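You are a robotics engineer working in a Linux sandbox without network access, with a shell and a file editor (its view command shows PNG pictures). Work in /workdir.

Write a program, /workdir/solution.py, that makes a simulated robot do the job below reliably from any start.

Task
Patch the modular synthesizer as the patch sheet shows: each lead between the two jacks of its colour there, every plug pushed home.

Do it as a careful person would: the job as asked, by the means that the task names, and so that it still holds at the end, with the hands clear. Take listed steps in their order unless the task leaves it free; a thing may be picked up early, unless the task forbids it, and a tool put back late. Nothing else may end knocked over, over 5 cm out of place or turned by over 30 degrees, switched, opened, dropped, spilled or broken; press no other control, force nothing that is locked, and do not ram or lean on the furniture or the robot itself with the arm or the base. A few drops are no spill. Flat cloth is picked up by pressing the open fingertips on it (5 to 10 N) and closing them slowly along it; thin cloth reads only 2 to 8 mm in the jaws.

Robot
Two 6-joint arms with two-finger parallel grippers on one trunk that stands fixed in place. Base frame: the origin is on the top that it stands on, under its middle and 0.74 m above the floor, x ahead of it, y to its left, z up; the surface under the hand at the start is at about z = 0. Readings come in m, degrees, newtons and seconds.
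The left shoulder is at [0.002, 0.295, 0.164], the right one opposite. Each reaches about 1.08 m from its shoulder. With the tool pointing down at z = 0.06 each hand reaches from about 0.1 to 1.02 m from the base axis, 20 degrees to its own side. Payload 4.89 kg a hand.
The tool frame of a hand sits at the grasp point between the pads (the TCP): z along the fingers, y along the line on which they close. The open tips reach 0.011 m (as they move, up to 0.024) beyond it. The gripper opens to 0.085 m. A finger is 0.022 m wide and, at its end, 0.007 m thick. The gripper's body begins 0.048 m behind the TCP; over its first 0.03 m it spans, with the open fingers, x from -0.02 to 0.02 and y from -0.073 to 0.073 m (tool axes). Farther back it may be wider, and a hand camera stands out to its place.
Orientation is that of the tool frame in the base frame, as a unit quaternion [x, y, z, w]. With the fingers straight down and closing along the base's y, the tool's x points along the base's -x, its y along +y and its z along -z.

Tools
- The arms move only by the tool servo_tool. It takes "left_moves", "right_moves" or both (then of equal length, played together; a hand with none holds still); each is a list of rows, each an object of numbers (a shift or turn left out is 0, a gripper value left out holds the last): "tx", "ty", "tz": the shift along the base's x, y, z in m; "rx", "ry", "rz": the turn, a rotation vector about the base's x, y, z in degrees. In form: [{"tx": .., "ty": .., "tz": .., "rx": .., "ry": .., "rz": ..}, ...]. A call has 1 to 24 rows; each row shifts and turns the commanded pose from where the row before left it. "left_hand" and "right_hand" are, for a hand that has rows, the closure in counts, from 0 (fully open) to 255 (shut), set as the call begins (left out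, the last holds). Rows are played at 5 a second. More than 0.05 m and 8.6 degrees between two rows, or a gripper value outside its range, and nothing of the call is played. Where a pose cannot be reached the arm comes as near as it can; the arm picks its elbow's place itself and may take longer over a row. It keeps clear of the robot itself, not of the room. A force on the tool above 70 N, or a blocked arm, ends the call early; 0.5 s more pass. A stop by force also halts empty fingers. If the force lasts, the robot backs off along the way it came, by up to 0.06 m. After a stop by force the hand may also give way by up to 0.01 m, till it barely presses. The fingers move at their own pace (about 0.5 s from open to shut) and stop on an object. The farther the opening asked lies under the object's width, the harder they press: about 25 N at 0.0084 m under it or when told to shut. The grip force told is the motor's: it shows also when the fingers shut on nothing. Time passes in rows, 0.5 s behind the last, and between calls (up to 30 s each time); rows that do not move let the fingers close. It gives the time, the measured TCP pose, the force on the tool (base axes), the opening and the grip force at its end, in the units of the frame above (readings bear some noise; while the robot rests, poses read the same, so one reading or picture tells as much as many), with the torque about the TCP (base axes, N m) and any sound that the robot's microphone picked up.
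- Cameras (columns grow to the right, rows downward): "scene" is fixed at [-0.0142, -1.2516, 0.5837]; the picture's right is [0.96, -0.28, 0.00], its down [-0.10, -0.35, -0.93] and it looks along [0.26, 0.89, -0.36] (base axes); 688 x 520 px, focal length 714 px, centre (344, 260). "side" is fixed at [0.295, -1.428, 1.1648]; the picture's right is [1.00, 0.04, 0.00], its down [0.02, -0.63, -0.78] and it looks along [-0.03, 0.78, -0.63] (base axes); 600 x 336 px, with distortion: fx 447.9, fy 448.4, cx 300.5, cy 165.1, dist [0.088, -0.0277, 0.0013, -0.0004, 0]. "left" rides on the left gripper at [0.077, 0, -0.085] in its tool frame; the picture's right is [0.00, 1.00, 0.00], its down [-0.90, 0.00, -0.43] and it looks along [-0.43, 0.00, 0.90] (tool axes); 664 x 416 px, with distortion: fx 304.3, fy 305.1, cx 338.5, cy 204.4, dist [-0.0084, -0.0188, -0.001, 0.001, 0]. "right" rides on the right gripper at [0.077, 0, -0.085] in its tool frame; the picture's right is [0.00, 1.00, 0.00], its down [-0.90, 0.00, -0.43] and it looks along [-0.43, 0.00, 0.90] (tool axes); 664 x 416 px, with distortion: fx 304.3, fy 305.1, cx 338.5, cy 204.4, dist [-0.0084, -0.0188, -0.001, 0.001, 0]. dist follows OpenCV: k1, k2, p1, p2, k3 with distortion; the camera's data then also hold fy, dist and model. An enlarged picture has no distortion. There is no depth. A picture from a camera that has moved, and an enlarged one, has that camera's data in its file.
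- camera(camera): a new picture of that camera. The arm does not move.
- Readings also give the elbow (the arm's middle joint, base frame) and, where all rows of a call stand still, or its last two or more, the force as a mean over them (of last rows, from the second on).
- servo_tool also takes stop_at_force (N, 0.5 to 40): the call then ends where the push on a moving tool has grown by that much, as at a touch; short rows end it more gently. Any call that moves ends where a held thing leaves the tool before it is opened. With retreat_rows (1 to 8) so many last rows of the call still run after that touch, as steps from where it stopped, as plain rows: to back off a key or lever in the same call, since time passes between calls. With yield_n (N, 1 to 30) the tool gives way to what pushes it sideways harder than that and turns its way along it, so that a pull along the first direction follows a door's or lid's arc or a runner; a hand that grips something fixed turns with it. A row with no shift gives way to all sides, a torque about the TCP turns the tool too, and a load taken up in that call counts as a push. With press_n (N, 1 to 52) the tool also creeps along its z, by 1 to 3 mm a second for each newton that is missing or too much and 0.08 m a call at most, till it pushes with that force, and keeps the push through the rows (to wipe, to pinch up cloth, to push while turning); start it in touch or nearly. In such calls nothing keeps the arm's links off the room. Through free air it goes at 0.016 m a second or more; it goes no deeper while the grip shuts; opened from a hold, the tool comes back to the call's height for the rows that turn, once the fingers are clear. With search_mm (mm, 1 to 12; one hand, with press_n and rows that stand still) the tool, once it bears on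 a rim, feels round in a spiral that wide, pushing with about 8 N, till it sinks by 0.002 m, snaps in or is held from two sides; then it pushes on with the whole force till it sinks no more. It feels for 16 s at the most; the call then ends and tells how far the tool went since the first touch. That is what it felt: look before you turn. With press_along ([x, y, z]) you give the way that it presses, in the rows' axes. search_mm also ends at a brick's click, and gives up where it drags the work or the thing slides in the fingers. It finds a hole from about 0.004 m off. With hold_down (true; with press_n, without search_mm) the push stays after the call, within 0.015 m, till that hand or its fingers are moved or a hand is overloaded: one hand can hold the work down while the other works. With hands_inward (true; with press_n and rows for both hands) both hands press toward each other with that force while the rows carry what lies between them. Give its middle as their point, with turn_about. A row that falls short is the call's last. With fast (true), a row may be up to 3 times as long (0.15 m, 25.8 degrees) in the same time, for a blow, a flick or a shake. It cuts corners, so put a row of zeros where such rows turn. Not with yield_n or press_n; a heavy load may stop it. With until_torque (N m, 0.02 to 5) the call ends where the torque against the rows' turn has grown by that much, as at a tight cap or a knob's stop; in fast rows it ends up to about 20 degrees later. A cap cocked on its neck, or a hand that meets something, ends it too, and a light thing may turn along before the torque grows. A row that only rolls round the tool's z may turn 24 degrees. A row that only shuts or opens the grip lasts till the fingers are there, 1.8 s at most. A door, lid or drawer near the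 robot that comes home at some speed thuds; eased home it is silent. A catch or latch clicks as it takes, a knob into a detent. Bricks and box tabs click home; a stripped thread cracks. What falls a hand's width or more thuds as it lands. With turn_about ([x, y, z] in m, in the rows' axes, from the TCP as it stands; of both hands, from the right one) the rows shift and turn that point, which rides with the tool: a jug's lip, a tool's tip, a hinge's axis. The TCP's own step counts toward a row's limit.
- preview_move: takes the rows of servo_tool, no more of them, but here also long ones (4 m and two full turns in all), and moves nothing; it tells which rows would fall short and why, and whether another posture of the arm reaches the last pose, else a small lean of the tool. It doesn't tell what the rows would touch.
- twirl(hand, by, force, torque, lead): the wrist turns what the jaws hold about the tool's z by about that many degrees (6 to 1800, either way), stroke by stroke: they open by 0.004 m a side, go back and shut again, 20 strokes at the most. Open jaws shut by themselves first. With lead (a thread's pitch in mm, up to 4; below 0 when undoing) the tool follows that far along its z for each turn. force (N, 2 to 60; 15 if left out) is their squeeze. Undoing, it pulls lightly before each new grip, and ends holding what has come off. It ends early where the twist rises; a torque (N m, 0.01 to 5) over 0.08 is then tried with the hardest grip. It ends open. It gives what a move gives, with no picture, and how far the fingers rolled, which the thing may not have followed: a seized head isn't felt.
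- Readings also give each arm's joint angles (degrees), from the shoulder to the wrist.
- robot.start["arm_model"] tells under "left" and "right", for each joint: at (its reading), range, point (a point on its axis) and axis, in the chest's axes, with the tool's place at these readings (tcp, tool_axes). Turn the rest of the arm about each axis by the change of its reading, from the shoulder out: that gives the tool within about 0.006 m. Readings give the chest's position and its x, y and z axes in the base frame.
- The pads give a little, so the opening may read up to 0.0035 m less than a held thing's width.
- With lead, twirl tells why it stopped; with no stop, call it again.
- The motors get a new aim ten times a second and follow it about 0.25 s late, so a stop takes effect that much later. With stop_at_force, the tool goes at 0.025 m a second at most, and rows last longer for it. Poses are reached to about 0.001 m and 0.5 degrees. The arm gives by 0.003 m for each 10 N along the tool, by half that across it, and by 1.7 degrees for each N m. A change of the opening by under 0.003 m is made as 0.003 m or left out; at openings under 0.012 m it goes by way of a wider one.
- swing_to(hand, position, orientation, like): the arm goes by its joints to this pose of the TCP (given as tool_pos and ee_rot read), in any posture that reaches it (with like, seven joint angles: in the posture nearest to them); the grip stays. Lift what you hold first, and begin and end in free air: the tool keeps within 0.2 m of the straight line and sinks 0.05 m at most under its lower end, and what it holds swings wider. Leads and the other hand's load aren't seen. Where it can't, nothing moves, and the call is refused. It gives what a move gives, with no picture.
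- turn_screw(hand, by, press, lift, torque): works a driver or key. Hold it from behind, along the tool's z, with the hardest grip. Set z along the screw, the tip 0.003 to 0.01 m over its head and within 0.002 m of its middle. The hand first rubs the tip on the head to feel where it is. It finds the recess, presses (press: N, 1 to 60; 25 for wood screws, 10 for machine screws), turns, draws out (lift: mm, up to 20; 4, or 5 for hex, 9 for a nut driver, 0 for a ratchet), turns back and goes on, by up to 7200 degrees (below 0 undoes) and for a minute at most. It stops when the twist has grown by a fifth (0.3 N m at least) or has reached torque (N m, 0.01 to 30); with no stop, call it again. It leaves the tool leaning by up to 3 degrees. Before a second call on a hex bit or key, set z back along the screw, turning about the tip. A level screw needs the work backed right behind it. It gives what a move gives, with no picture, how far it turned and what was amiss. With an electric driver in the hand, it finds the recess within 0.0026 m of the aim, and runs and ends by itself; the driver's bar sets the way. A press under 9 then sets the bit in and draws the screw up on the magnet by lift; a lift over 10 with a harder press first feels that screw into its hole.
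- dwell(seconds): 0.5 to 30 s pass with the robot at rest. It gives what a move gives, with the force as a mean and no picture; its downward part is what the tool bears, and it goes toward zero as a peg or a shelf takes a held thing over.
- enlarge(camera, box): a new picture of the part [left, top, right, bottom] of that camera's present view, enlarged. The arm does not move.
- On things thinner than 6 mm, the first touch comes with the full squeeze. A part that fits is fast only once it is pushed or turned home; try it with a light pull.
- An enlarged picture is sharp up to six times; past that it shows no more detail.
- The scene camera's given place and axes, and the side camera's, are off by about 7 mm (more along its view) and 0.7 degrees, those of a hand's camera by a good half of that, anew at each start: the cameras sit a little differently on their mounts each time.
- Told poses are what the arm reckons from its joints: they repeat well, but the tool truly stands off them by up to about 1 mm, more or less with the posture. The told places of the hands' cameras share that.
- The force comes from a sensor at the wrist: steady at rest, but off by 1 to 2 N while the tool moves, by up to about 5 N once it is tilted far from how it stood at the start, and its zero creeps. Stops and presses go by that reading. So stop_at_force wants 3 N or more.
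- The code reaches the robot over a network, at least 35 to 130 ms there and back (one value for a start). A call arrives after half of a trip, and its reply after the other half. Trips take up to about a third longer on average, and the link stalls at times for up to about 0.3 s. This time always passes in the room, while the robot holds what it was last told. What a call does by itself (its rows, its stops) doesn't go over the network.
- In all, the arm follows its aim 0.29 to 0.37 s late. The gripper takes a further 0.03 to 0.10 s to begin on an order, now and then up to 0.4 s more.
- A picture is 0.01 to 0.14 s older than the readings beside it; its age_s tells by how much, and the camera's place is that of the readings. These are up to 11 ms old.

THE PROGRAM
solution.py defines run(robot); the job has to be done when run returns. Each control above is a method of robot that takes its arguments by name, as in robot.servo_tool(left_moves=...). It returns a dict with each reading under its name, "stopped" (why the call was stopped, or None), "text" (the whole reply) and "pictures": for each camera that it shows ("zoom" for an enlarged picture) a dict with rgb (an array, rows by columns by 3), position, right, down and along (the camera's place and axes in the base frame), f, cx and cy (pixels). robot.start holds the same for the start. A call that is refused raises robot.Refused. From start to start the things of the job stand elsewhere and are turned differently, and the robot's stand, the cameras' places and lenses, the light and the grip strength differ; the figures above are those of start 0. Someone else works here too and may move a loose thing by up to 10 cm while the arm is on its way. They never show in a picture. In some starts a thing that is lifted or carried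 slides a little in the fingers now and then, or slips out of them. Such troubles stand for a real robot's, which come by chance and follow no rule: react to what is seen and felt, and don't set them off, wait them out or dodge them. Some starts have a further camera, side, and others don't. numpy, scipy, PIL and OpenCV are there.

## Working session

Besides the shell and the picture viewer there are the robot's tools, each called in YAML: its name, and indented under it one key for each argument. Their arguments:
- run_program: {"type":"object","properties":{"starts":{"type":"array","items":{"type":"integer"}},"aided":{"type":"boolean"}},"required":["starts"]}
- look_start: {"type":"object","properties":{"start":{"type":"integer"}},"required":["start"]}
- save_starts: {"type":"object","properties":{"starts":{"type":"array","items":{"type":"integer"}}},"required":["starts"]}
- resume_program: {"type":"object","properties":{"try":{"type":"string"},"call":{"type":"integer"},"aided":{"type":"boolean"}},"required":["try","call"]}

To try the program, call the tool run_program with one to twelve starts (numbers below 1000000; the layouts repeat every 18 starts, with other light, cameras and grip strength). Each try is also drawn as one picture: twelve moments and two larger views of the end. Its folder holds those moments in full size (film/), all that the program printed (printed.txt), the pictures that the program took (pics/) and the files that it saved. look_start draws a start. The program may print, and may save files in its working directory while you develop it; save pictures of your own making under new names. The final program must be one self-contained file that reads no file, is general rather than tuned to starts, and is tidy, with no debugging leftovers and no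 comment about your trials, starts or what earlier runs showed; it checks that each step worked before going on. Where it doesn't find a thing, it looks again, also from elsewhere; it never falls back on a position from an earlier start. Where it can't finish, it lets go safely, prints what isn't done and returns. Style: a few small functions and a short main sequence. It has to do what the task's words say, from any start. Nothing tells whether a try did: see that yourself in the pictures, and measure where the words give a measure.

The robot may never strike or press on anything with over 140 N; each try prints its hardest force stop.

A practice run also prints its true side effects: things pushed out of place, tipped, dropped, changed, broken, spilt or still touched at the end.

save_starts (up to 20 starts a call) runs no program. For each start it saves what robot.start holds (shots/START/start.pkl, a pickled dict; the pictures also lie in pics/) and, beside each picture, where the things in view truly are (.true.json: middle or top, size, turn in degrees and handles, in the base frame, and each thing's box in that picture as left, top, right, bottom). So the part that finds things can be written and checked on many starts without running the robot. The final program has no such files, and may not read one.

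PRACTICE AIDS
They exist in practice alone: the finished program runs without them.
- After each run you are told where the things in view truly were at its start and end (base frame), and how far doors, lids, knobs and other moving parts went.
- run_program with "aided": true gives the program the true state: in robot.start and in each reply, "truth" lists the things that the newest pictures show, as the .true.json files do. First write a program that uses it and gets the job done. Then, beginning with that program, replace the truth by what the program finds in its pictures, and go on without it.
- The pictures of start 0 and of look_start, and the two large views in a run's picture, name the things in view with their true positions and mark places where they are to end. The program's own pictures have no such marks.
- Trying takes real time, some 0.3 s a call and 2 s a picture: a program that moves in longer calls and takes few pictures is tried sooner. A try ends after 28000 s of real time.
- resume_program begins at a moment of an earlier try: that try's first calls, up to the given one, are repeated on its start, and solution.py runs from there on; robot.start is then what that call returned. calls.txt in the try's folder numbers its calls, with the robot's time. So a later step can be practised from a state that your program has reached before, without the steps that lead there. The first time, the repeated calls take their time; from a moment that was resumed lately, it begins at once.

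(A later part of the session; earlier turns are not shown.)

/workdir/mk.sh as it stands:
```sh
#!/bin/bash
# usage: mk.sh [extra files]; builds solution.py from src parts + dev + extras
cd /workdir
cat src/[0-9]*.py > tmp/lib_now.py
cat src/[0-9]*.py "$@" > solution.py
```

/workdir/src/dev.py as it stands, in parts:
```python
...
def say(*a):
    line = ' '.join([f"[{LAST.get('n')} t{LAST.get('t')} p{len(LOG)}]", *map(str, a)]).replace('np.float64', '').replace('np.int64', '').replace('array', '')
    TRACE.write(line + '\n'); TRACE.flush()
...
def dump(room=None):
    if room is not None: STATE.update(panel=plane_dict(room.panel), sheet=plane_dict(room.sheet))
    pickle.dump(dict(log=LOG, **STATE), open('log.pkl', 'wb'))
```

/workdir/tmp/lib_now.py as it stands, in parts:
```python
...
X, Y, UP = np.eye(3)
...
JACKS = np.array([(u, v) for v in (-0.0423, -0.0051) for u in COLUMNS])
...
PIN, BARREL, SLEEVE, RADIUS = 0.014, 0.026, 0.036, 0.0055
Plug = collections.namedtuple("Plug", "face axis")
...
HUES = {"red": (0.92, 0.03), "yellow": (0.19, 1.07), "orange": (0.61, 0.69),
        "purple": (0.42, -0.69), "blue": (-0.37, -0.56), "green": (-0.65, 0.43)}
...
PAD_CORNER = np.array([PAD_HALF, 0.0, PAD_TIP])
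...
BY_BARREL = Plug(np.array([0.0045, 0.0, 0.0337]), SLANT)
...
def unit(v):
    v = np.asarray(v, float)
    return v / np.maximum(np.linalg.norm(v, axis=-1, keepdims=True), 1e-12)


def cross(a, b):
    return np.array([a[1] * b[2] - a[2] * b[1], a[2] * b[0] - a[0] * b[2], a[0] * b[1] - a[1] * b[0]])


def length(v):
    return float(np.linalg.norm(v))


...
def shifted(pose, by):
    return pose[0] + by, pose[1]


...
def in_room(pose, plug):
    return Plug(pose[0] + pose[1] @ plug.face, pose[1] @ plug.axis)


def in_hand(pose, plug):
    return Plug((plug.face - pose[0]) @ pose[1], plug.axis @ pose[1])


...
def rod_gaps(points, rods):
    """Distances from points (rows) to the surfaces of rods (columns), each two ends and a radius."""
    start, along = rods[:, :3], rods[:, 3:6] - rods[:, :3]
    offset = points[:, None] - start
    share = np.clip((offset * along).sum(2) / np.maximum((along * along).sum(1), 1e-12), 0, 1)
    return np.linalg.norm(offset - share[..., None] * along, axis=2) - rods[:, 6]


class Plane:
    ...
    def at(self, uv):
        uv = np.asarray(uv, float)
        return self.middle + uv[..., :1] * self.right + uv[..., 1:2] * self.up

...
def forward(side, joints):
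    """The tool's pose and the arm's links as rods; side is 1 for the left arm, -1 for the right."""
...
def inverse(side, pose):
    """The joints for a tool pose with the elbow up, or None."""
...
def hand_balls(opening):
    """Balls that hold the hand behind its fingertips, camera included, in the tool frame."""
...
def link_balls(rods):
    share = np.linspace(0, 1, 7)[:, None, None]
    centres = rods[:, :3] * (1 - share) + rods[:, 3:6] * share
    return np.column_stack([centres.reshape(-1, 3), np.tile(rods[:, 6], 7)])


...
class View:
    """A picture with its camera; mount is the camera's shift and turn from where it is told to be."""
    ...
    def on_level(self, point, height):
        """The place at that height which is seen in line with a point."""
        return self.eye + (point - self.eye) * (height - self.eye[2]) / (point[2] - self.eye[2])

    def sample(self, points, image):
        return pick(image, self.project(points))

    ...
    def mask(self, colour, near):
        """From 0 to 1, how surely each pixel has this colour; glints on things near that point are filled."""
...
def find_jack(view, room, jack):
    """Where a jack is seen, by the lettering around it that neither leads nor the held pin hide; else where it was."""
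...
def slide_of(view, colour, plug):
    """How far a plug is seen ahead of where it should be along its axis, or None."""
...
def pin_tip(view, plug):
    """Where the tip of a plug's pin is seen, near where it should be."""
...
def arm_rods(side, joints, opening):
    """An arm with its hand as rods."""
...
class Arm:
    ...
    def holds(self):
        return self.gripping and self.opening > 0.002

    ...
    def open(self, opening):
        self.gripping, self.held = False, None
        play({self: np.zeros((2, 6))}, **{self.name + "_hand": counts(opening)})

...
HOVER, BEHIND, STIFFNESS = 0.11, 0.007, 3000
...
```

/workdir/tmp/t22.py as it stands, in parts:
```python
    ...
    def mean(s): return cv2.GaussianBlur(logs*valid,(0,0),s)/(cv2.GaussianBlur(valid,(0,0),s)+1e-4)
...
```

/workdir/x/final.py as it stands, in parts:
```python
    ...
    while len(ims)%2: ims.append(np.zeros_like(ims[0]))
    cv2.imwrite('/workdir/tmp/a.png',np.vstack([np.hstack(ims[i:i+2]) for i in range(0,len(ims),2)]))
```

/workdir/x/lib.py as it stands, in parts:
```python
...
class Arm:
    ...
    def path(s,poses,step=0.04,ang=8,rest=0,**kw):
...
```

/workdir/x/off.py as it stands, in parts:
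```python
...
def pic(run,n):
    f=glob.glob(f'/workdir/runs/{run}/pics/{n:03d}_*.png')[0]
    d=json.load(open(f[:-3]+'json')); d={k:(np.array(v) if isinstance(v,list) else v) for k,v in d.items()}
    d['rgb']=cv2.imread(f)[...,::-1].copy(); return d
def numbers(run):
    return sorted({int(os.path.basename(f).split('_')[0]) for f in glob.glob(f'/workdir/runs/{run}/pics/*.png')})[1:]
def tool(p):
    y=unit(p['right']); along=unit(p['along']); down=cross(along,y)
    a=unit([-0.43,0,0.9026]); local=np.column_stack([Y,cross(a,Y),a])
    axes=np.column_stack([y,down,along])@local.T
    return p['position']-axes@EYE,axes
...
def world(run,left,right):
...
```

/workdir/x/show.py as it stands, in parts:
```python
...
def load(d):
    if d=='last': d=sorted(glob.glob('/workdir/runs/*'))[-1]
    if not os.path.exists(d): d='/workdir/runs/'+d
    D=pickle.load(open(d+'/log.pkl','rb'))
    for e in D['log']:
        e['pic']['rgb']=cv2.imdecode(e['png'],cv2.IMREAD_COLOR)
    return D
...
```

```bash
cd /workdir; cat > tmp/t62.py <<'E'
import sys; sys.path.insert(0,'/workdir/x')
from off import *
np.set_printoptions(precision=3)
other=arm_rods(-1,np.array([-11.9,-30.2,95.2,65.3,90.1,0.2]),0.0)
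g=forward(1,np.array([69.4,23.9,117.8,150.9,76.8,-53.7]))[0]; print(g[0])
for d,bad in (([0,0,.02],4),([.003,0,.02],99),([0,-.003,.02],3),([.003,-.003,.02],3)):
    for row in range(0,9):
        p=shifted(g,np.array(d)*row); j=inverse(1,p); (pl,ax),rods=forward(1,j)
        hand=hand_balls(0.011); hand=np.column_stack([pl+hand[:,:3]@ax.T,hand[:,3]]); links=link_balls(rods[3:])+(0,0,0,0.012)
        a=rod_gaps(hand[:,:3],other)-hand[:,3:]; b=rod_gaps(links[:,:3],other)-links[:,3:]
        ia=np.unravel_index(a.argmin(),a.shape); ib=np.unravel_index(b.argmin(),b.shape)
        print(d,row,'BAD' if row==bad else '', 'hand',round(a.min(),4),ia,'links',round(b.min(),4),'link',3+ib[0]%5,'share',ib[0]//5,'other',ib[1])
E
python tmp/t62.py | sed 's/np.int64//g'
```

```text
[ 0.077 -0.163  0.028]
[0, 0, 0.02] 0  hand 0.0208 ((18), (1)) links 0.0218 link 7 share 6 other 1
[0, 0, 0.02] 1  hand 0.0167 ((17), (1)) links 0.0213 link 7 share 6 other 1
[0, 0, 0.02] 2  hand 0.0164 ((17), (1)) links 0.0236 link 7 share 6 other 1
[0, 0, 0.02] 3  hand 0.02 ((17), (1)) links 0.0284 link 7 share 6 other 1
[0, 0, 0.02] 4 BAD hand 0.0209 ((14), (1)) links 0.0357 link 7 share 6 other 1
[0, 0, 0.02] 5  hand 0.021 ((14), (1)) links 0.0403 link 7 share 6 other 2
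[0, 0, 0.02] 6  hand 0.0221 ((12), (1)) links 0.0422 link 7 share 6 other 2
[0, 0, 0.02] 7  hand 0.0263 ((12), (1)) links 0.0447 link 7 share 6 other 2
[0, 0, 0.02] 8  hand 0.0338 ((12), (1)) links 0.0478 link 7 share 6 other 2
[0.003, 0, 0.02] 0  hand 0.0208 ((18), (1)) links 0.0218 link 7 share 6 other 1
[0.003, 0, 0.02] 1  hand 0.0162 ((17), (1)) links 0.0215 link 7 share 6 other 1
[0.003, 0, 0.02] 2  hand 0.0155 ((17), (1)) links 0.024 link 7 share 6 other 1
[0.003, 0, 0.02] 3  hand 0.019 ((17), (1)) links 0.0291 link 7 share 6 other 1
[0.003, 0, 0.02] 4  hand 0.0249 ((14), (1)) links 0.0367 link 7 share 6 other 1
[0.003, 0, 0.02] 5  hand 0.0249 ((12), (1)) links 0.0458 link 7 share 6 other 2
[0.003, 0, 0.02] 6  hand 0.0264 ((12), (1)) links 0.0498 link 7 share 6 other 2
[0.003, 0, 0.02] 7  hand 0.0314 ((12), (1)) links 0.0546 link 7 share 6 other 2
[0.003, 0, 0.02] 8  hand 0.0382 ((11), (1)) links 0.0603 link 7 share 6 other 2
[0, -0.003, 0.02] 0  hand 0.0208 ((18), (1)) links 0.0218 link 7 share 6 other 1
[0, -0.003, 0.02] 1  hand 0.0138 ((17), (1)) links 0.0183 link 7 share 6 other 1
[0, -0.003, 0.02] 2  hand 0.0105 ((17), (1)) links 0.0177 link 7 share 6 other 1
[0, -0.003, 0.02] 3 BAD hand 0.0116 ((17), (1)) links 0.0199 link 7 share 6 other 1
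[0, -0.003, 0.02] 4  hand 0.0095 ((14), (1)) links 0.0249 link 7 share 6 other 1
[0, -0.003, 0.02] 5  hand 0.0067 ((14), (1)) links 0.0263 link 7 share 6 other 2
[0, -0.003, 0.02] 6  hand 0.0045 ((12), (1)) links 0.0259 link 7 share 6 other 2
[0, -0.003, 0.02] 7  hand 0.0068 ((12), (1)) links 0.0264 link 7 share 6 other 2
[0, -0.003, 0.02] 8  hand 0.0132 ((11), (1)) links 0.0277 link 7 share 6 other 2
[0.003, -0.003, 0.02] 0  hand 0.0208 ((18), (1)) links 0.0218 link 7 share 6 other 1
[0.003, -0.003, 0.02] 1  hand 0.0133 ((17), (1)) links 0.0185 link 7 share 6 other 1
[0.003, -0.003, 0.02] 2  hand 0.0096 ((17), (1)) links 0.0181 link 7 share 6 other 1
[0.003, -0.003, 0.02] 3 BAD hand 0.0104 ((17), (1)) links 0.0206 link 7 share 6 other 1
[0.003, -0.003, 0.02] 4  hand 0.0139 ((14), (1)) links 0.026 link 7 share 6 other 1
[0.003, -0.003, 0.02] 5  hand 0.0107 ((12), (1)) links 0.0323 link 7 share 6 other 2
[0.003, -0.003, 0.02] 6  hand 0.0096 ((12), (1)) links 0.0342 link 7 share 6 other 2
[0.003, -0.003, 0.02] 7  hand 0.0118 ((11), (1)) links 0.0374 link 7 share 6 other 2
[0.003, -0.003, 0.02] 8  hand 0.0171 ((11), (1)) links 0.0416 link 7 share 6 other 2
```

```bash
cd /workdir; cat > x/aims.py <<'E'
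import sys; sys.path.insert(0,'/workdir/x')
from off import *
from multiprocessing import Pool
import pickle
PATCH={'red':[0,12],'yellow':[1,16],'orange':[6,19],'purple':[15,7],'blue':[2,14],'green':[4,18]}
COL={j:(c,k) for c,js in PATCH.items() for k,j in enumerate(js)}
def meta(run,n):
    d=json.load(open(glob.glob(f'/workdir/runs/{run}/pics/{n:03d}_*.json')[0])); return {k:(np.array(v) if isinstance(v,list) else v) for k,v in d.items()}
def one(run):
    ns=numbers(run); arms,room=world(run,ns[2:8],ns[8:14])
    calls=[l.split() for l in open(f'/workdir/runs/{run}/calls.txt')]
    ec=[int(c[0]) for c in calls if c[3][0] in 'ec']; assert len(ec)==len(ns),(run,len(ec),len(ns))
    T=[0]+[float(c[1]) for c in calls]
    poses=[tool(meta(run,n)) for n in ns]; out=[]; k=0
    J=room.panel.at(JACKS)
    while k<len(ns)-2:
        f=in_room(poses[k],BY_BARREL).face; d=np.linalg.norm(J+HOVER*UP-f,axis=1); j=int(d.argmin())
        if d[j]<0.012 and j in COL:
            m=k+1
            while m+1<len(ns) and length((in_room(poses[m+1],BY_BARREL).face-J[j])[:2])<0.02 and not (ec[m+1]==ec[m]+0) and ec[m+1]-ec[m]<10 and not (in_room(poses[m],BY_BARREL).face[2]-J[j][2]<0.03 and ec[m]-ec[m-1]>=4): m+=1
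            c,s=COL[j]; arm=arms[s]; pose=poses[k]
            held=in_hand(pose,Plug(J[j]+HOVER*UP,-UP)); v=View(pic(run,ns[k]),arm.mount,arm.white)
            sl=slide_of(v,c,in_room(pose,held))
            low=in_room(poses[m],BY_BARREL).face[2]-J[j][2]<0.03
            if sl is not None and low:
                held=Plug(held.face+sl*held.axis,held.axis); tip=(pin_tip(v,in_room(pose,held))-pose[0])@pose[1]
                w=View(pic(run,ns[m]),arm.mount,arm.white); p=poses[m]; h=unit(-p[1][:,2]*(1,1,0))
                t=w.on_level(p[0]+p[1]@tip,J[j][2]); pl=in_room(p,held)
                seen=find_jack(w,room,j)
                out.append(dict(run=run,j=j,side=arm.name,pics=(ns[k],ns[m]),call=ec[m],npics=m-k+1,after=ec[m+1]-ec[m],dur=[round(T[i]-T[i-1],1) for i in range(ec[m]+1,ec[m+1])],head=round(np.degrees(np.arctan2(h[1],h[0]))*arm.side)%360,
                  lean=(t-pl.face)@h*1000,side_off=(t-pl.face)@cross(UP,h)*1000,high=(pl.face[2]-J[j][2]-PIN)*1000,slide=((held.face-PAD_CORNER)@held.axis)*1000,slant=np.degrees(np.arctan2(held.axis[0],held.axis[2])),jack=(seen-J[j])*1000))
            k=m+1
        else: k+=1
    return out
if __name__=='__main__':
    runs=sorted(os.path.basename(d) for d in glob.glob('/workdir/runs/'+sys.argv[1]) if len(glob.glob(d+'/pics/*.png'))>30)
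    with Pool(4) as p: res=sum(p.map(one,runs),[])
    pickle.dump(res,open('/workdir/tmp/aims.pkl','wb'))
    print(len(res))
    for r in res:
        if r['after']>22 or r['npics']>3 or abs(r['lean'])>2: print(r['run'][-3:],r['j'],r['side'][0],r['pics'],'call',r['call'],'np',r['npics'],'after',r['after'],'h',r['head'],*[f"{k} {r[k]:.1f}" for k in ('lean','side_off','high','slide','slant')],np.round(r['jack'][:2],1))
E
timeout 570 python x/aims.py '03[45]_*'
```

```text
303
112 0 l (127, 132) call 105 np 2 after 13 h 195 lean -2.8 side_off -0.7 high 1.0 slide 3.4 slant 35.4 [1.  0.4]
112 2 l (237, 242) call 203 np 3 after 13 h 180 lean -3.4 side_off -0.3 high 1.4 slide 3.9 slant 34.6 [1.2 0.2]
112 1 l (339, 344) call 298 np 3 after 13 h 180 lean -2.7 side_off -0.2 high 1.1 slide 3.5 slant 35.3 [1.2 0.2]
112 6 l (628, 633) call 574 np 3 after 13 h 180 lean -2.6 side_off -0.7 high 0.9 slide 4.7 slant 34.9 [1.  0.4]
113 18 r (532, 537) call 482 np 3 after 13 h 90 lean -2.2 side_off 0.9 high 0.6 slide 3.6 slant 34.6 [0.6 1.2]
114 1 l (326, 331) call 287 np 3 after 13 h 180 lean -2.3 side_off -0.5 high 0.9 slide 3.2 slant 35.4 [0.4 0. ]
114 4 l (518, 523) call 470 np 3 after 13 h 180 lean -2.4 side_off 0.2 high 0.8 slide 3.5 slant 35.2 [0.4 0. ]
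116 18 r (536, 542) call 487 np 3 after 31 h 105 lean -0.6 side_off -0.0 high -0.0 slide 4.0 slant 35.2 [ 0.8 -0.4]
116 18 r (573, 578) call 523 np 3 after 34 h 75 lean -0.3 side_off 0.3 high -0.2 slide 4.1 slant 35.2 [ 0.8 -0.4]
118 7 r (423, 428) call 378 np 3 after 15 h 89 lean -2.1 side_off -1.2 high 1.0 slide 2.5 slant 35.3 [-0.6  1.8]
119 15 l (442, 449) call 398 np 4 after 14 h 180 lean -1.8 side_off -0.6 high 0.4 slide 3.8 slant 34.6 [0.8 0. ]
119 6 l (638, 645) call 587 np 4 after 13 h 180 lean -0.6 side_off 0.7 high 0.0 slide 4.2 slant 34.9 [ 0.8 -0.2]
120 16 r (353, 359) call 313 np 3 after 13 h 105 lean -2.3 side_off -0.1 high 0.9 slide 3.6 slant 34.7 [-0.6 -0.4]
120 4 l (563, 576) call 521 np 5 after 25 h 180 lean -3.0 side_off -0.6 high 0.8 slide 4.6 slant 34.9 [1. 0.]
124 12 r (148, 163) call 132 np 5 after 13 h 105 lean 0.9 side_off 0.2 high -0.4 slide 3.8 slant 35.0 [-0.2 -1.8]
124 4 l (525, 530) call 475 np 3 after 13 h 180 lean -2.1 side_off -1.4 high 0.9 slide 4.0 slant 34.8 [1.  0.2]
125 1 l (327, 332) call 287 np 3 after 35 h 180 lean 2.5 side_off 0.3 high -1.9 slide 5.0 slant 35.0 [ 0.  -0.2]
125 1 l (369, 398) call 350 np 8 after 32 h 90 lean 2.7 side_off -1.9 high -1.8 slide 4.7 slant 35.4 [1.6 0. ]
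125 1 l (431, 436) call 387 np 3 after 35 h 180 lean 3.6 side_off 0.9 high -2.2 slide 5.5 slant 35.2 [0.2 0. ]
125 1 l (473, 502) call 450 np 8 after 32 h 90 lean 2.8 side_off 0.7 high -1.9 slide 4.8 slant 35.3 [ 1.8 -0.6]
126 12 r (149, 155) call 125 np 3 after 34 h 105 lean 0.1 side_off 0.1 high -0.4 slide 3.2 slant 35.3 [ 0.2 -1.4]
126 12 r (192, 198) call 164 np 3 after 31 h 135 lean -0.0 side_off 0.5 high -0.3 slide 2.9 slant 35.3 [-0. -1.]
126 12 r (231, 236) call 200 np 3 after 34 h 105 lean -0.1 side_off 0.1 high -0.4 slide 2.9 slant 35.5 [ 0.2 -1.8]
126 12 r (273, 278) call 239 np 3 after 41 h 135 lean -0.3 side_off 0.9 high -0.5 slide 3.3 slant 34.9 [-0.4 -1.2]
126 0 l (351, 355) call 311 np 2 after 28 h 180 lean -1.0 side_off 0.0 high 0.3 slide 7.7 slant 34.9 [1.4 0.4]
126 12 r (385, 390) call 344 np 3 after 37 h 105 lean 0.1 side_off 0.1 high -0.2 slide 5.6 slant 38.4 [-0.  -1.8]
126 2 l (487, 492) call 440 np 3 after 13 h 180 lean -2.3 side_off 0.6 high 0.8 slide 4.5 slant 35.2 [1.4 0.6]
126 15 l (708, 713) call 653 np 3 after 13 h 181 lean -3.4 side_off -0.9 high 1.3 slide 4.9 slant 35.2 [ 1.4 -0. ]
126 6 l (885, 890) call 825 np 3 after 13 h 180 lean -2.0 side_off 0.2 high 0.8 slide 5.0 slant 35.0 [1.8 0.4]
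127 7 r (427, 433) call 381 np 3 after 27 h 105 lean 0.6 side_off -0.3 high -0.3 slide 3.7 slant 35.1 [0.6 0. ]
132 15 l (436, 442) call 391 np 3 after 26 h 180 lean 1.3 side_off -0.1 high -0.7 slide 4.5 slant 34.9 [-0.2 -0. ]
133 12 r (150, 156) call 127 np 3 after 13 h 106 lean -2.2 side_off -1.5 high 0.7 slide 4.1 slant 34.6 [-0.8  1. ]
133 14 r (251, 256) call 217 np 3 after 13 h 106 lean -2.2 side_off -1.4 high 0.8 slide 3.3 slant 34.6 [-1.   1.2]
133 15 l (442, 449) call 399 np 4 after 13 h 180 lean 0.2 side_off 0.5 high -0.3 slide 3.3 slant 35.0 [-0.6  0.2]
133 4 l (518, 547) call 493 np 8 after 28 h 180 lean -0.1 side_off 1.6 high -0.1 slide 2.9 slant 35.1 [ 0.2 -0. ]
133 18 r (576, 581) call 526 np 3 after 60 h 105 lean -1.5 side_off -0.7 high 0.3 slide 3.4 slant 35.1 [-1.2  1. ]
133 4 l (646, 675) call 617 np 8 after 75 h 240 lean -10.1 side_off 0.0 high 4.7 slide -3.4 slant 34.9 [0. 0.]
133 4 l (756, 784) call 723 np 8 after 75 h 240 lean -10.6 side_off -1.7 high 4.8 slide -3.0 slant 35.1 [0. 0.]
133 4 l (864, 893) call 829 np 8 after 75 h 240 lean -12.1 side_off -0.5 high 5.3 slide -3.6 slant 34.8 [0. 0.]
133 6 l (1041, 1046) call 979 np 3 after 28 h 180 lean 0.6 side_off -2.0 high -0.9 slide 2.6 slant 34.8 [0. 0.]
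133 6 l (1075, 1080) call 1012 np 3 after 28 h 135 lean -0.1 side_off 0.4 high -0.4 slide 2.4 slant 35.1 [0.6 0.8]
133 6 l (1108, 1113) call 1045 np 3 after 28 h 180 lean 0.8 side_off 0.7 high -0.7 slide 2.7 slant 34.8 [0.2 0.2]
133 6 l (1141, 1146) call 1078 np 3 after 33 h 135 lean -0.7 side_off 0.4 high -0.1 slide 2.3 slant 35.0 [0.4 0.8]
133 4 l (1276, 1304) call 1233 np 8 after 30 h 179 lean 1.4 side_off 1.5 high -1.1 slide 9.6 slant 34.9 [0. 0.]
133 4 l (1398, 1426) call 1353 np 8 after 30 h 180 lean 0.1 side_off 0.8 high -0.4 slide 3.0 slant 35.1 [0.2 0.2]
133 18 r (1456, 1461) call 1388 np 3 after 60 h 210 lean -3.6 side_off 1.0 high 1.1 slide 0.3 slant 35.2 [ 0.6 -1.2]
133 4 l (1525, 1554) call 1479 np 8 after 15 h 240 lean -11.6 side_off -0.7 high 5.7 slide -1.3 slant 34.9 [0. 0.]
138 1 l (334, 339) call 294 np 3 after 16 h 180 lean -3.0 side_off -0.1 high 1.0 slide 3.2 slant 35.2 [1. 0.]
138 15 l (450, 456) call 405 np 3 after 14 h 180 lean -2.2 side_off -1.0 high 0.9 slide 3.8 slant 34.8 [ 0.4 -0.2]
138 6 l (629, 634) call 577 np 3 after 29 h 180 lean -1.6 side_off 0.1 high 1.1 slide 2.2 slant 34.7 [0.6 0. ]
138 6 l (664, 669) call 611 np 3 after 28 h 120 lean -1.0 side_off -0.5 high 0.7 slide 2.6 slant 35.0 [-0.2 -0. ]
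138 6 l (698, 703) call 644 np 3 after 31 h 180 lean -1.5 side_off -0.3 high 0.6 slide 2.7 slant 34.6 [0.6 0.2]
138 6 l (734, 740) call 680 np 3 after 36 h 120 lean -1.4 side_off -0.2 high 0.3 slide 3.0 slant 34.7 [-0.2  0.2]
140 16 r (1033, 1038) call 970 np 3 after 14 h 60 lean -3.4 side_off -0.8 high 1.3 slide 3.1 slant 34.9 [-1.2  1.4]
```

```bash
cd /workdir; cat > tmp/t63.py <<'E'
import sys; sys.path.insert(0,'/workdir/x')
from off import *
import pickle
res=pickle.load(open('tmp/aims.pkl','rb'))
sel=[('116',536),('116',613),('125',327),('125',431),('126',149),('126',385),('133',1041),('133',1108),('138',629),('138',698),('127',427),('132',436),('112',628),('113',532),('114',326),('115',None),('117',None),('121',None)]
ims=[]
for r,n in sel:
    e=[x for x in res if x['run'].endswith(r) and (n is None and x['j']==6 or x['pics'][0]==n)][0]
    im=cv2.imread(glob.glob(f"runs/{e['run']}/pics/{e['pics'][0]:03d}_*.png")[0])[:,222:442].copy()
    cv2.putText(im,f"{r} {e['pics'][0]} a{e['after']}",(2,16),0,0.55,(0,255,255),2); ims.append(im)
cv2.imwrite('tmp/a.png',np.vstack([np.hstack(ims[i:i+6]) for i in (0,6,12)]))
for x in res:
    if x['after']>24 and x['npics']<4: print(x['run'][-3:],x['pics'][0],x['dur'][:30])
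E
python tmp/t63.py | cut -c1-190
```

```text
116 536 [1.1, 1.2, 1.4, 2.0, 1.2, 1.1, 1.7, 1.2, 1.2, 1.8, 1.1, 1.2, 1.7, 1.2, 1.1, 1.4, 1.2, 1.1, 2.5, 1.5, 1.5, 1.4, 1.4, 1.4, 1.8, 1.1, 1.5, 1.8, 2.0, 3.5]
116 573 [1.2, 1.4, 1.4, 1.8, 1.2, 1.2, 2.3, 1.5, 1.5, 1.4, 1.1, 1.2, 1.7, 1.1, 1.2, 1.9, 1.1, 1.2, 2.4, 1.6, 1.5, 1.4, 1.4, 1.2, 1.9, 1.1, 1.4, 1.8, 1.2, 1.4]
125 327 [1.2, 1.2, 1.2, 1.8, 1.2, 1.1, 1.8, 1.2, 1.1, 2.3, 1.7, 1.6, 1.7, 1.2, 1.1, 1.8, 1.2, 1.2, 1.8, 1.2, 1.1, 1.8, 1.2, 1.3, 2.3, 1.6, 1.7, 1.6, 1.2, 1.5]
125 431 [1.2, 1.2, 1.2, 1.8, 1.2, 1.2, 2.0, 1.2, 1.2, 2.3, 1.6, 1.7, 1.7, 1.2, 1.2, 1.9, 1.1, 1.2, 1.8, 1.2, 1.2, 1.9, 1.2, 1.3, 2.6, 1.7, 1.6, 1.6, 1.2, 1.3]
126 149 [1.1, 1.2, 1.3, 1.9, 1.1, 1.2, 2.1, 1.1, 1.1, 1.8, 1.1, 1.1, 1.8, 1.1, 1.2, 1.7, 1.1, 1.2, 2.1, 1.9, 1.5, 1.4, 1.1, 1.3, 2.0, 1.1, 1.3, 2.4, 1.7, 1.6]
126 192 [1.1, 1.2, 1.3, 1.9, 1.1, 1.2, 1.8, 1.2, 1.1, 2.1, 1.1, 1.1, 1.8, 1.2, 1.1, 1.9, 1.1, 1.1, 1.6, 1.1, 1.3, 2.1, 1.1, 1.3, 1.9, 1.8, 1.6, 1.6, 1.9, 3.5]
126 231 [1.1, 1.2, 1.3, 1.8, 1.1, 1.2, 1.6, 1.1, 1.1, 1.9, 1.1, 1.2, 1.8, 1.2, 1.1, 1.7, 1.2, 1.1, 2.3, 1.7, 1.5, 1.7, 1.1, 1.1, 2.0, 1.2, 1.3, 2.2, 1.6, 1.8]
126 273 [1.1, 1.2, 1.3, 2.0, 1.1, 1.2, 1.8, 1.1, 1.2, 1.8, 1.1, 1.1, 1.9, 1.2, 1.3, 1.7, 1.1, 1.2, 2.5, 1.6, 1.7, 1.5, 1.1, 1.3, 2.0, 1.1, 1.3, 2.4, 1.9, 1.7]
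126 351 [1.4, 1.1, 1.1, 2.0, 1.2, 1.1, 1.9, 1.3, 1.1, 2.5, 1.9, 1.5, 1.6, 2.9, 2.5, 1.4, 1.9, 1.3, 1.4, 2.9, 2.1, 1.3, 2.0, 9.5, 3.4, 1.3, 3.7]
126 385 [1.1, 1.2, 1.3, 1.8, 1.1, 1.1, 2.0, 1.1, 1.2, 1.8, 1.3, 1.1, 1.8, 1.2, 1.1, 1.7, 1.1, 1.1, 2.6, 1.9, 1.6, 1.6, 2.9, 2.7, 1.7, 2.0, 1.9, 1.3, 2.7, 2.2]
127 427 [1.1, 1.2, 1.1, 1.7, 1.2, 1.1, 1.8, 1.1, 1.1, 1.4, 1.1, 1.1, 1.4, 1.1, 1.1, 2.5, 2.4, 2.9, 2.1, 1.7, 1.9, 10.5, 4.6, 1.2, 5.4, 5.1]
132 436 [1.1, 1.1, 1.3, 1.7, 1.1, 1.0, 2.1, 1.1, 1.0, 1.9, 1.1, 1.1, 1.7, 1.1, 1.0, 3.6, 2.9, 2.0, 1.7, 1.9, 10.4, 3.4, 1.2, 1.1, 3.2]
133 576 [1.3, 1.1, 1.3, 3.1, 2.9, 1.9, 1.2, 1.9, 10.6, 4.5, 1.3, 5.0, 1.3, 3.3, 5.5, 1.3, 2.7, 1.1, 1.1, 1.2, 1.3, 1.3, 1.3, 1.5, 1.7, 1.1, 2.1, 1.7, 1.9, 9.5]
133 1041 [1.1, 1.1, 1.3, 2.0, 1.1, 1.1, 2.0, 1.0, 1.1, 1.9, 1.1, 1.1, 2.0, 1.1, 1.1, 2.0, 1.1, 1.1, 2.0, 1.1, 1.3, 1.9, 1.1, 1.3, 2.1, 1.9, 4.7]
133 1075 [1.1, 1.1, 1.3, 1.9, 1.1, 1.1, 1.7, 1.1, 1.1, 2.0, 1.1, 1.1, 1.9, 1.1, 1.1, 2.0, 1.0, 1.1, 1.9, 1.1, 1.3, 1.8, 1.1, 1.3, 2.1, 1.9, 4.7]
133 1108 [1.1, 1.2, 1.3, 1.9, 1.1, 1.1, 2.0, 1.1, 1.1, 1.9, 1.1, 1.1, 2.1, 1.1, 1.1, 1.9, 1.1, 1.1, 1.9, 1.2, 1.3, 1.8, 1.1, 1.3, 2.1, 1.9, 4.7]
133 1141 [1.1, 1.1, 1.3, 1.9, 1.1, 1.1, 1.8, 1.1, 1.1, 1.8, 1.1, 1.1, 2.0, 1.0, 1.1, 2.0, 1.1, 1.1, 1.8, 1.1, 1.3, 1.9, 1.0, 1.3, 2.0, 1.9, 4.7, 4.7, 1.3, 2.7]
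133 1456 [1.3, 1.2, 1.3, 3.1, 2.8, 2.1, 1.8, 1.9, 10.5, 3.0, 1.7, 5.0, 1.3, 3.3, 5.5, 1.3, 2.9, 1.1, 1.1, 1.3, 1.3, 1.3, 1.3, 1.5, 1.7, 1.1, 2.0, 1.3, 1.9, 9.5]
138 629 [1.3, 1.2, 1.5, 2.0, 1.1, 1.1, 1.9, 1.1, 1.1, 1.8, 1.1, 1.1, 1.9, 1.1, 1.1, 2.0, 1.0, 1.1, 2.0, 1.1, 1.2, 2.0, 1.1, 1.3, 1.9, 1.8, 3.7, 3.3]
138 664 [1.3, 1.1, 1.3, 2.1, 1.1, 1.1, 1.8, 1.1, 1.1, 2.1, 1.1, 1.1, 1.9, 1.1, 1.1, 2.0, 1.1, 1.1, 2.1, 1.1, 1.3, 2.0, 1.1, 1.3, 2.0, 1.9, 5.7]
138 698 [1.3, 1.1, 1.3, 2.1, 1.1, 1.0, 1.9, 1.1, 1.0, 2.1, 1.1, 1.1, 1.8, 1.1, 1.0, 2.0, 1.1, 1.1, 2.0, 1.1, 1.2, 1.9, 1.1, 1.3, 1.7, 1.6, 1.6, 1.6, 1.9, 5.7]
138 734 [1.3, 1.1, 1.3, 2.0, 1.1, 1.1, 2.1, 1.1, 1.1, 1.9, 1.1, 1.1, 1.9, 1.1, 1.1, 1.8, 1.1, 1.1, 2.0, 1.1, 1.3, 2.1, 1.1, 1.3, 2.3, 1.5, 1.6, 1.6, 1.9, 4.3]
```

View /workdir/tmp/a.png

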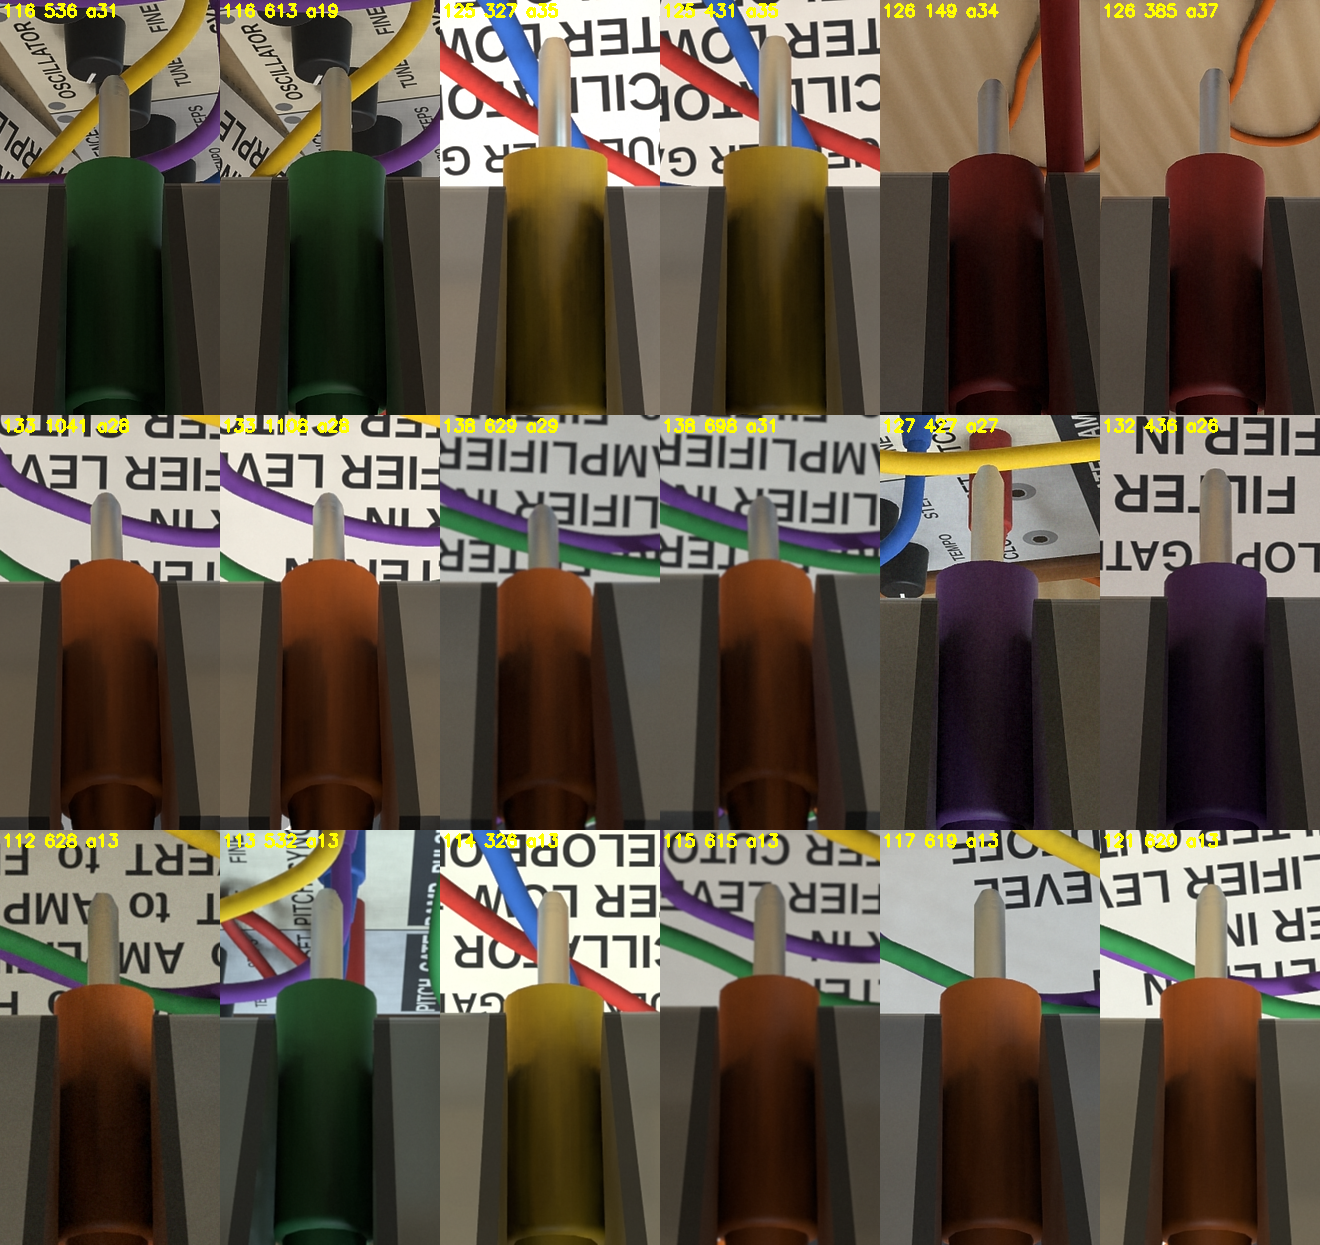

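```bash
cd /workdir; cat > tmp/t64.py <<'E'
# collect hold pictures
import sys; sys.path.insert(0,'/workdir/x')
from aims import *
res=pickle.load(open('tmp/aims.pkl','rb'))
def one(run):
    ns=numbers(run); arms,room=world(run,ns[2:8],ns[8:14]); out=[]
    hov={r['pics'][0]:r for r in res if r['run']==run}
    ref={}
    for n,r in hov.items():
        m=meta(run,n); ref.setdefault(r['side'],[]).append([m['f'],m['cx'],m['cy']])
    ref={k:np.median(v,0) for k,v in ref.items()}
    for n in ns[16:]:
        m=meta(run,n); d={k:np.abs(np.array([m['f'],m['cx'],m['cy']])-v)/(25,4,45) for k,v in ref.items()}
        side=min(d,key=lambda k:d[k][1])
        if d[side][0]>2.5 or d[side][1]>2 or d[side][2]>1.6: continue
        arm=arms[side=='right']; v=View(pic(run,n),arm.mount,arm.white); pose=tool(m); pl=in_room(pose,BY_BARREL)
        spot=np.array([pl.face-s*pl.axis for s in np.linspace(0.002,0.008,6)])
        sc={c:v.sample(spot,v.mask(c,pl.face)).mean() for c in HUES}; c=max(sc,key=sc.get)
        if sc[c]<0.5: continue
        sl=slide_of(v,c,pl)
        if sl is None or abs(sl)>0.005: continue
        out.append(dict(run=run,n=n,side=side,colour=c,slide=sl,pose=pose,mount=arm.mount,white=arm.white,after=hov[n]['after'] if n in hov else None,amb=abs(ref['left'][1]-ref['right'][1])))
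    return out
if __name__=='__main__':
    with Pool(4) as p: d=sum(p.map(one,sorted({r['run'] for r in res})),[])
    pickle.dump(d,open('tmp/holds.pkl','wb')); print(len(d),sum(x['after'] is not None for x in d),sorted({round(x['amb']) for x in d}))
E
timeout 570 python tmp/t64.py
```

```text
721 290 [0, 2, 4, 11, 16, 17, 18, 19, 21, 22, 23, 25, 26, 29, 32, 33, 43, 62, 68]
```

```bash
cd /workdir && cp solution_034.py solution.py && ./mk.sh && cmp solution.py solution_034.py && wc solution.py && ls src && ls runs | tail -5
```

```text
 1720 10427 81900 solution.py
10_head.py
20_view.py
30_plugs.py
40_arm.py
50_survey.py
60_work.py
70_run.py
dev.py
035_start133
035_start138
035_start140
036_start140
037_start140
```

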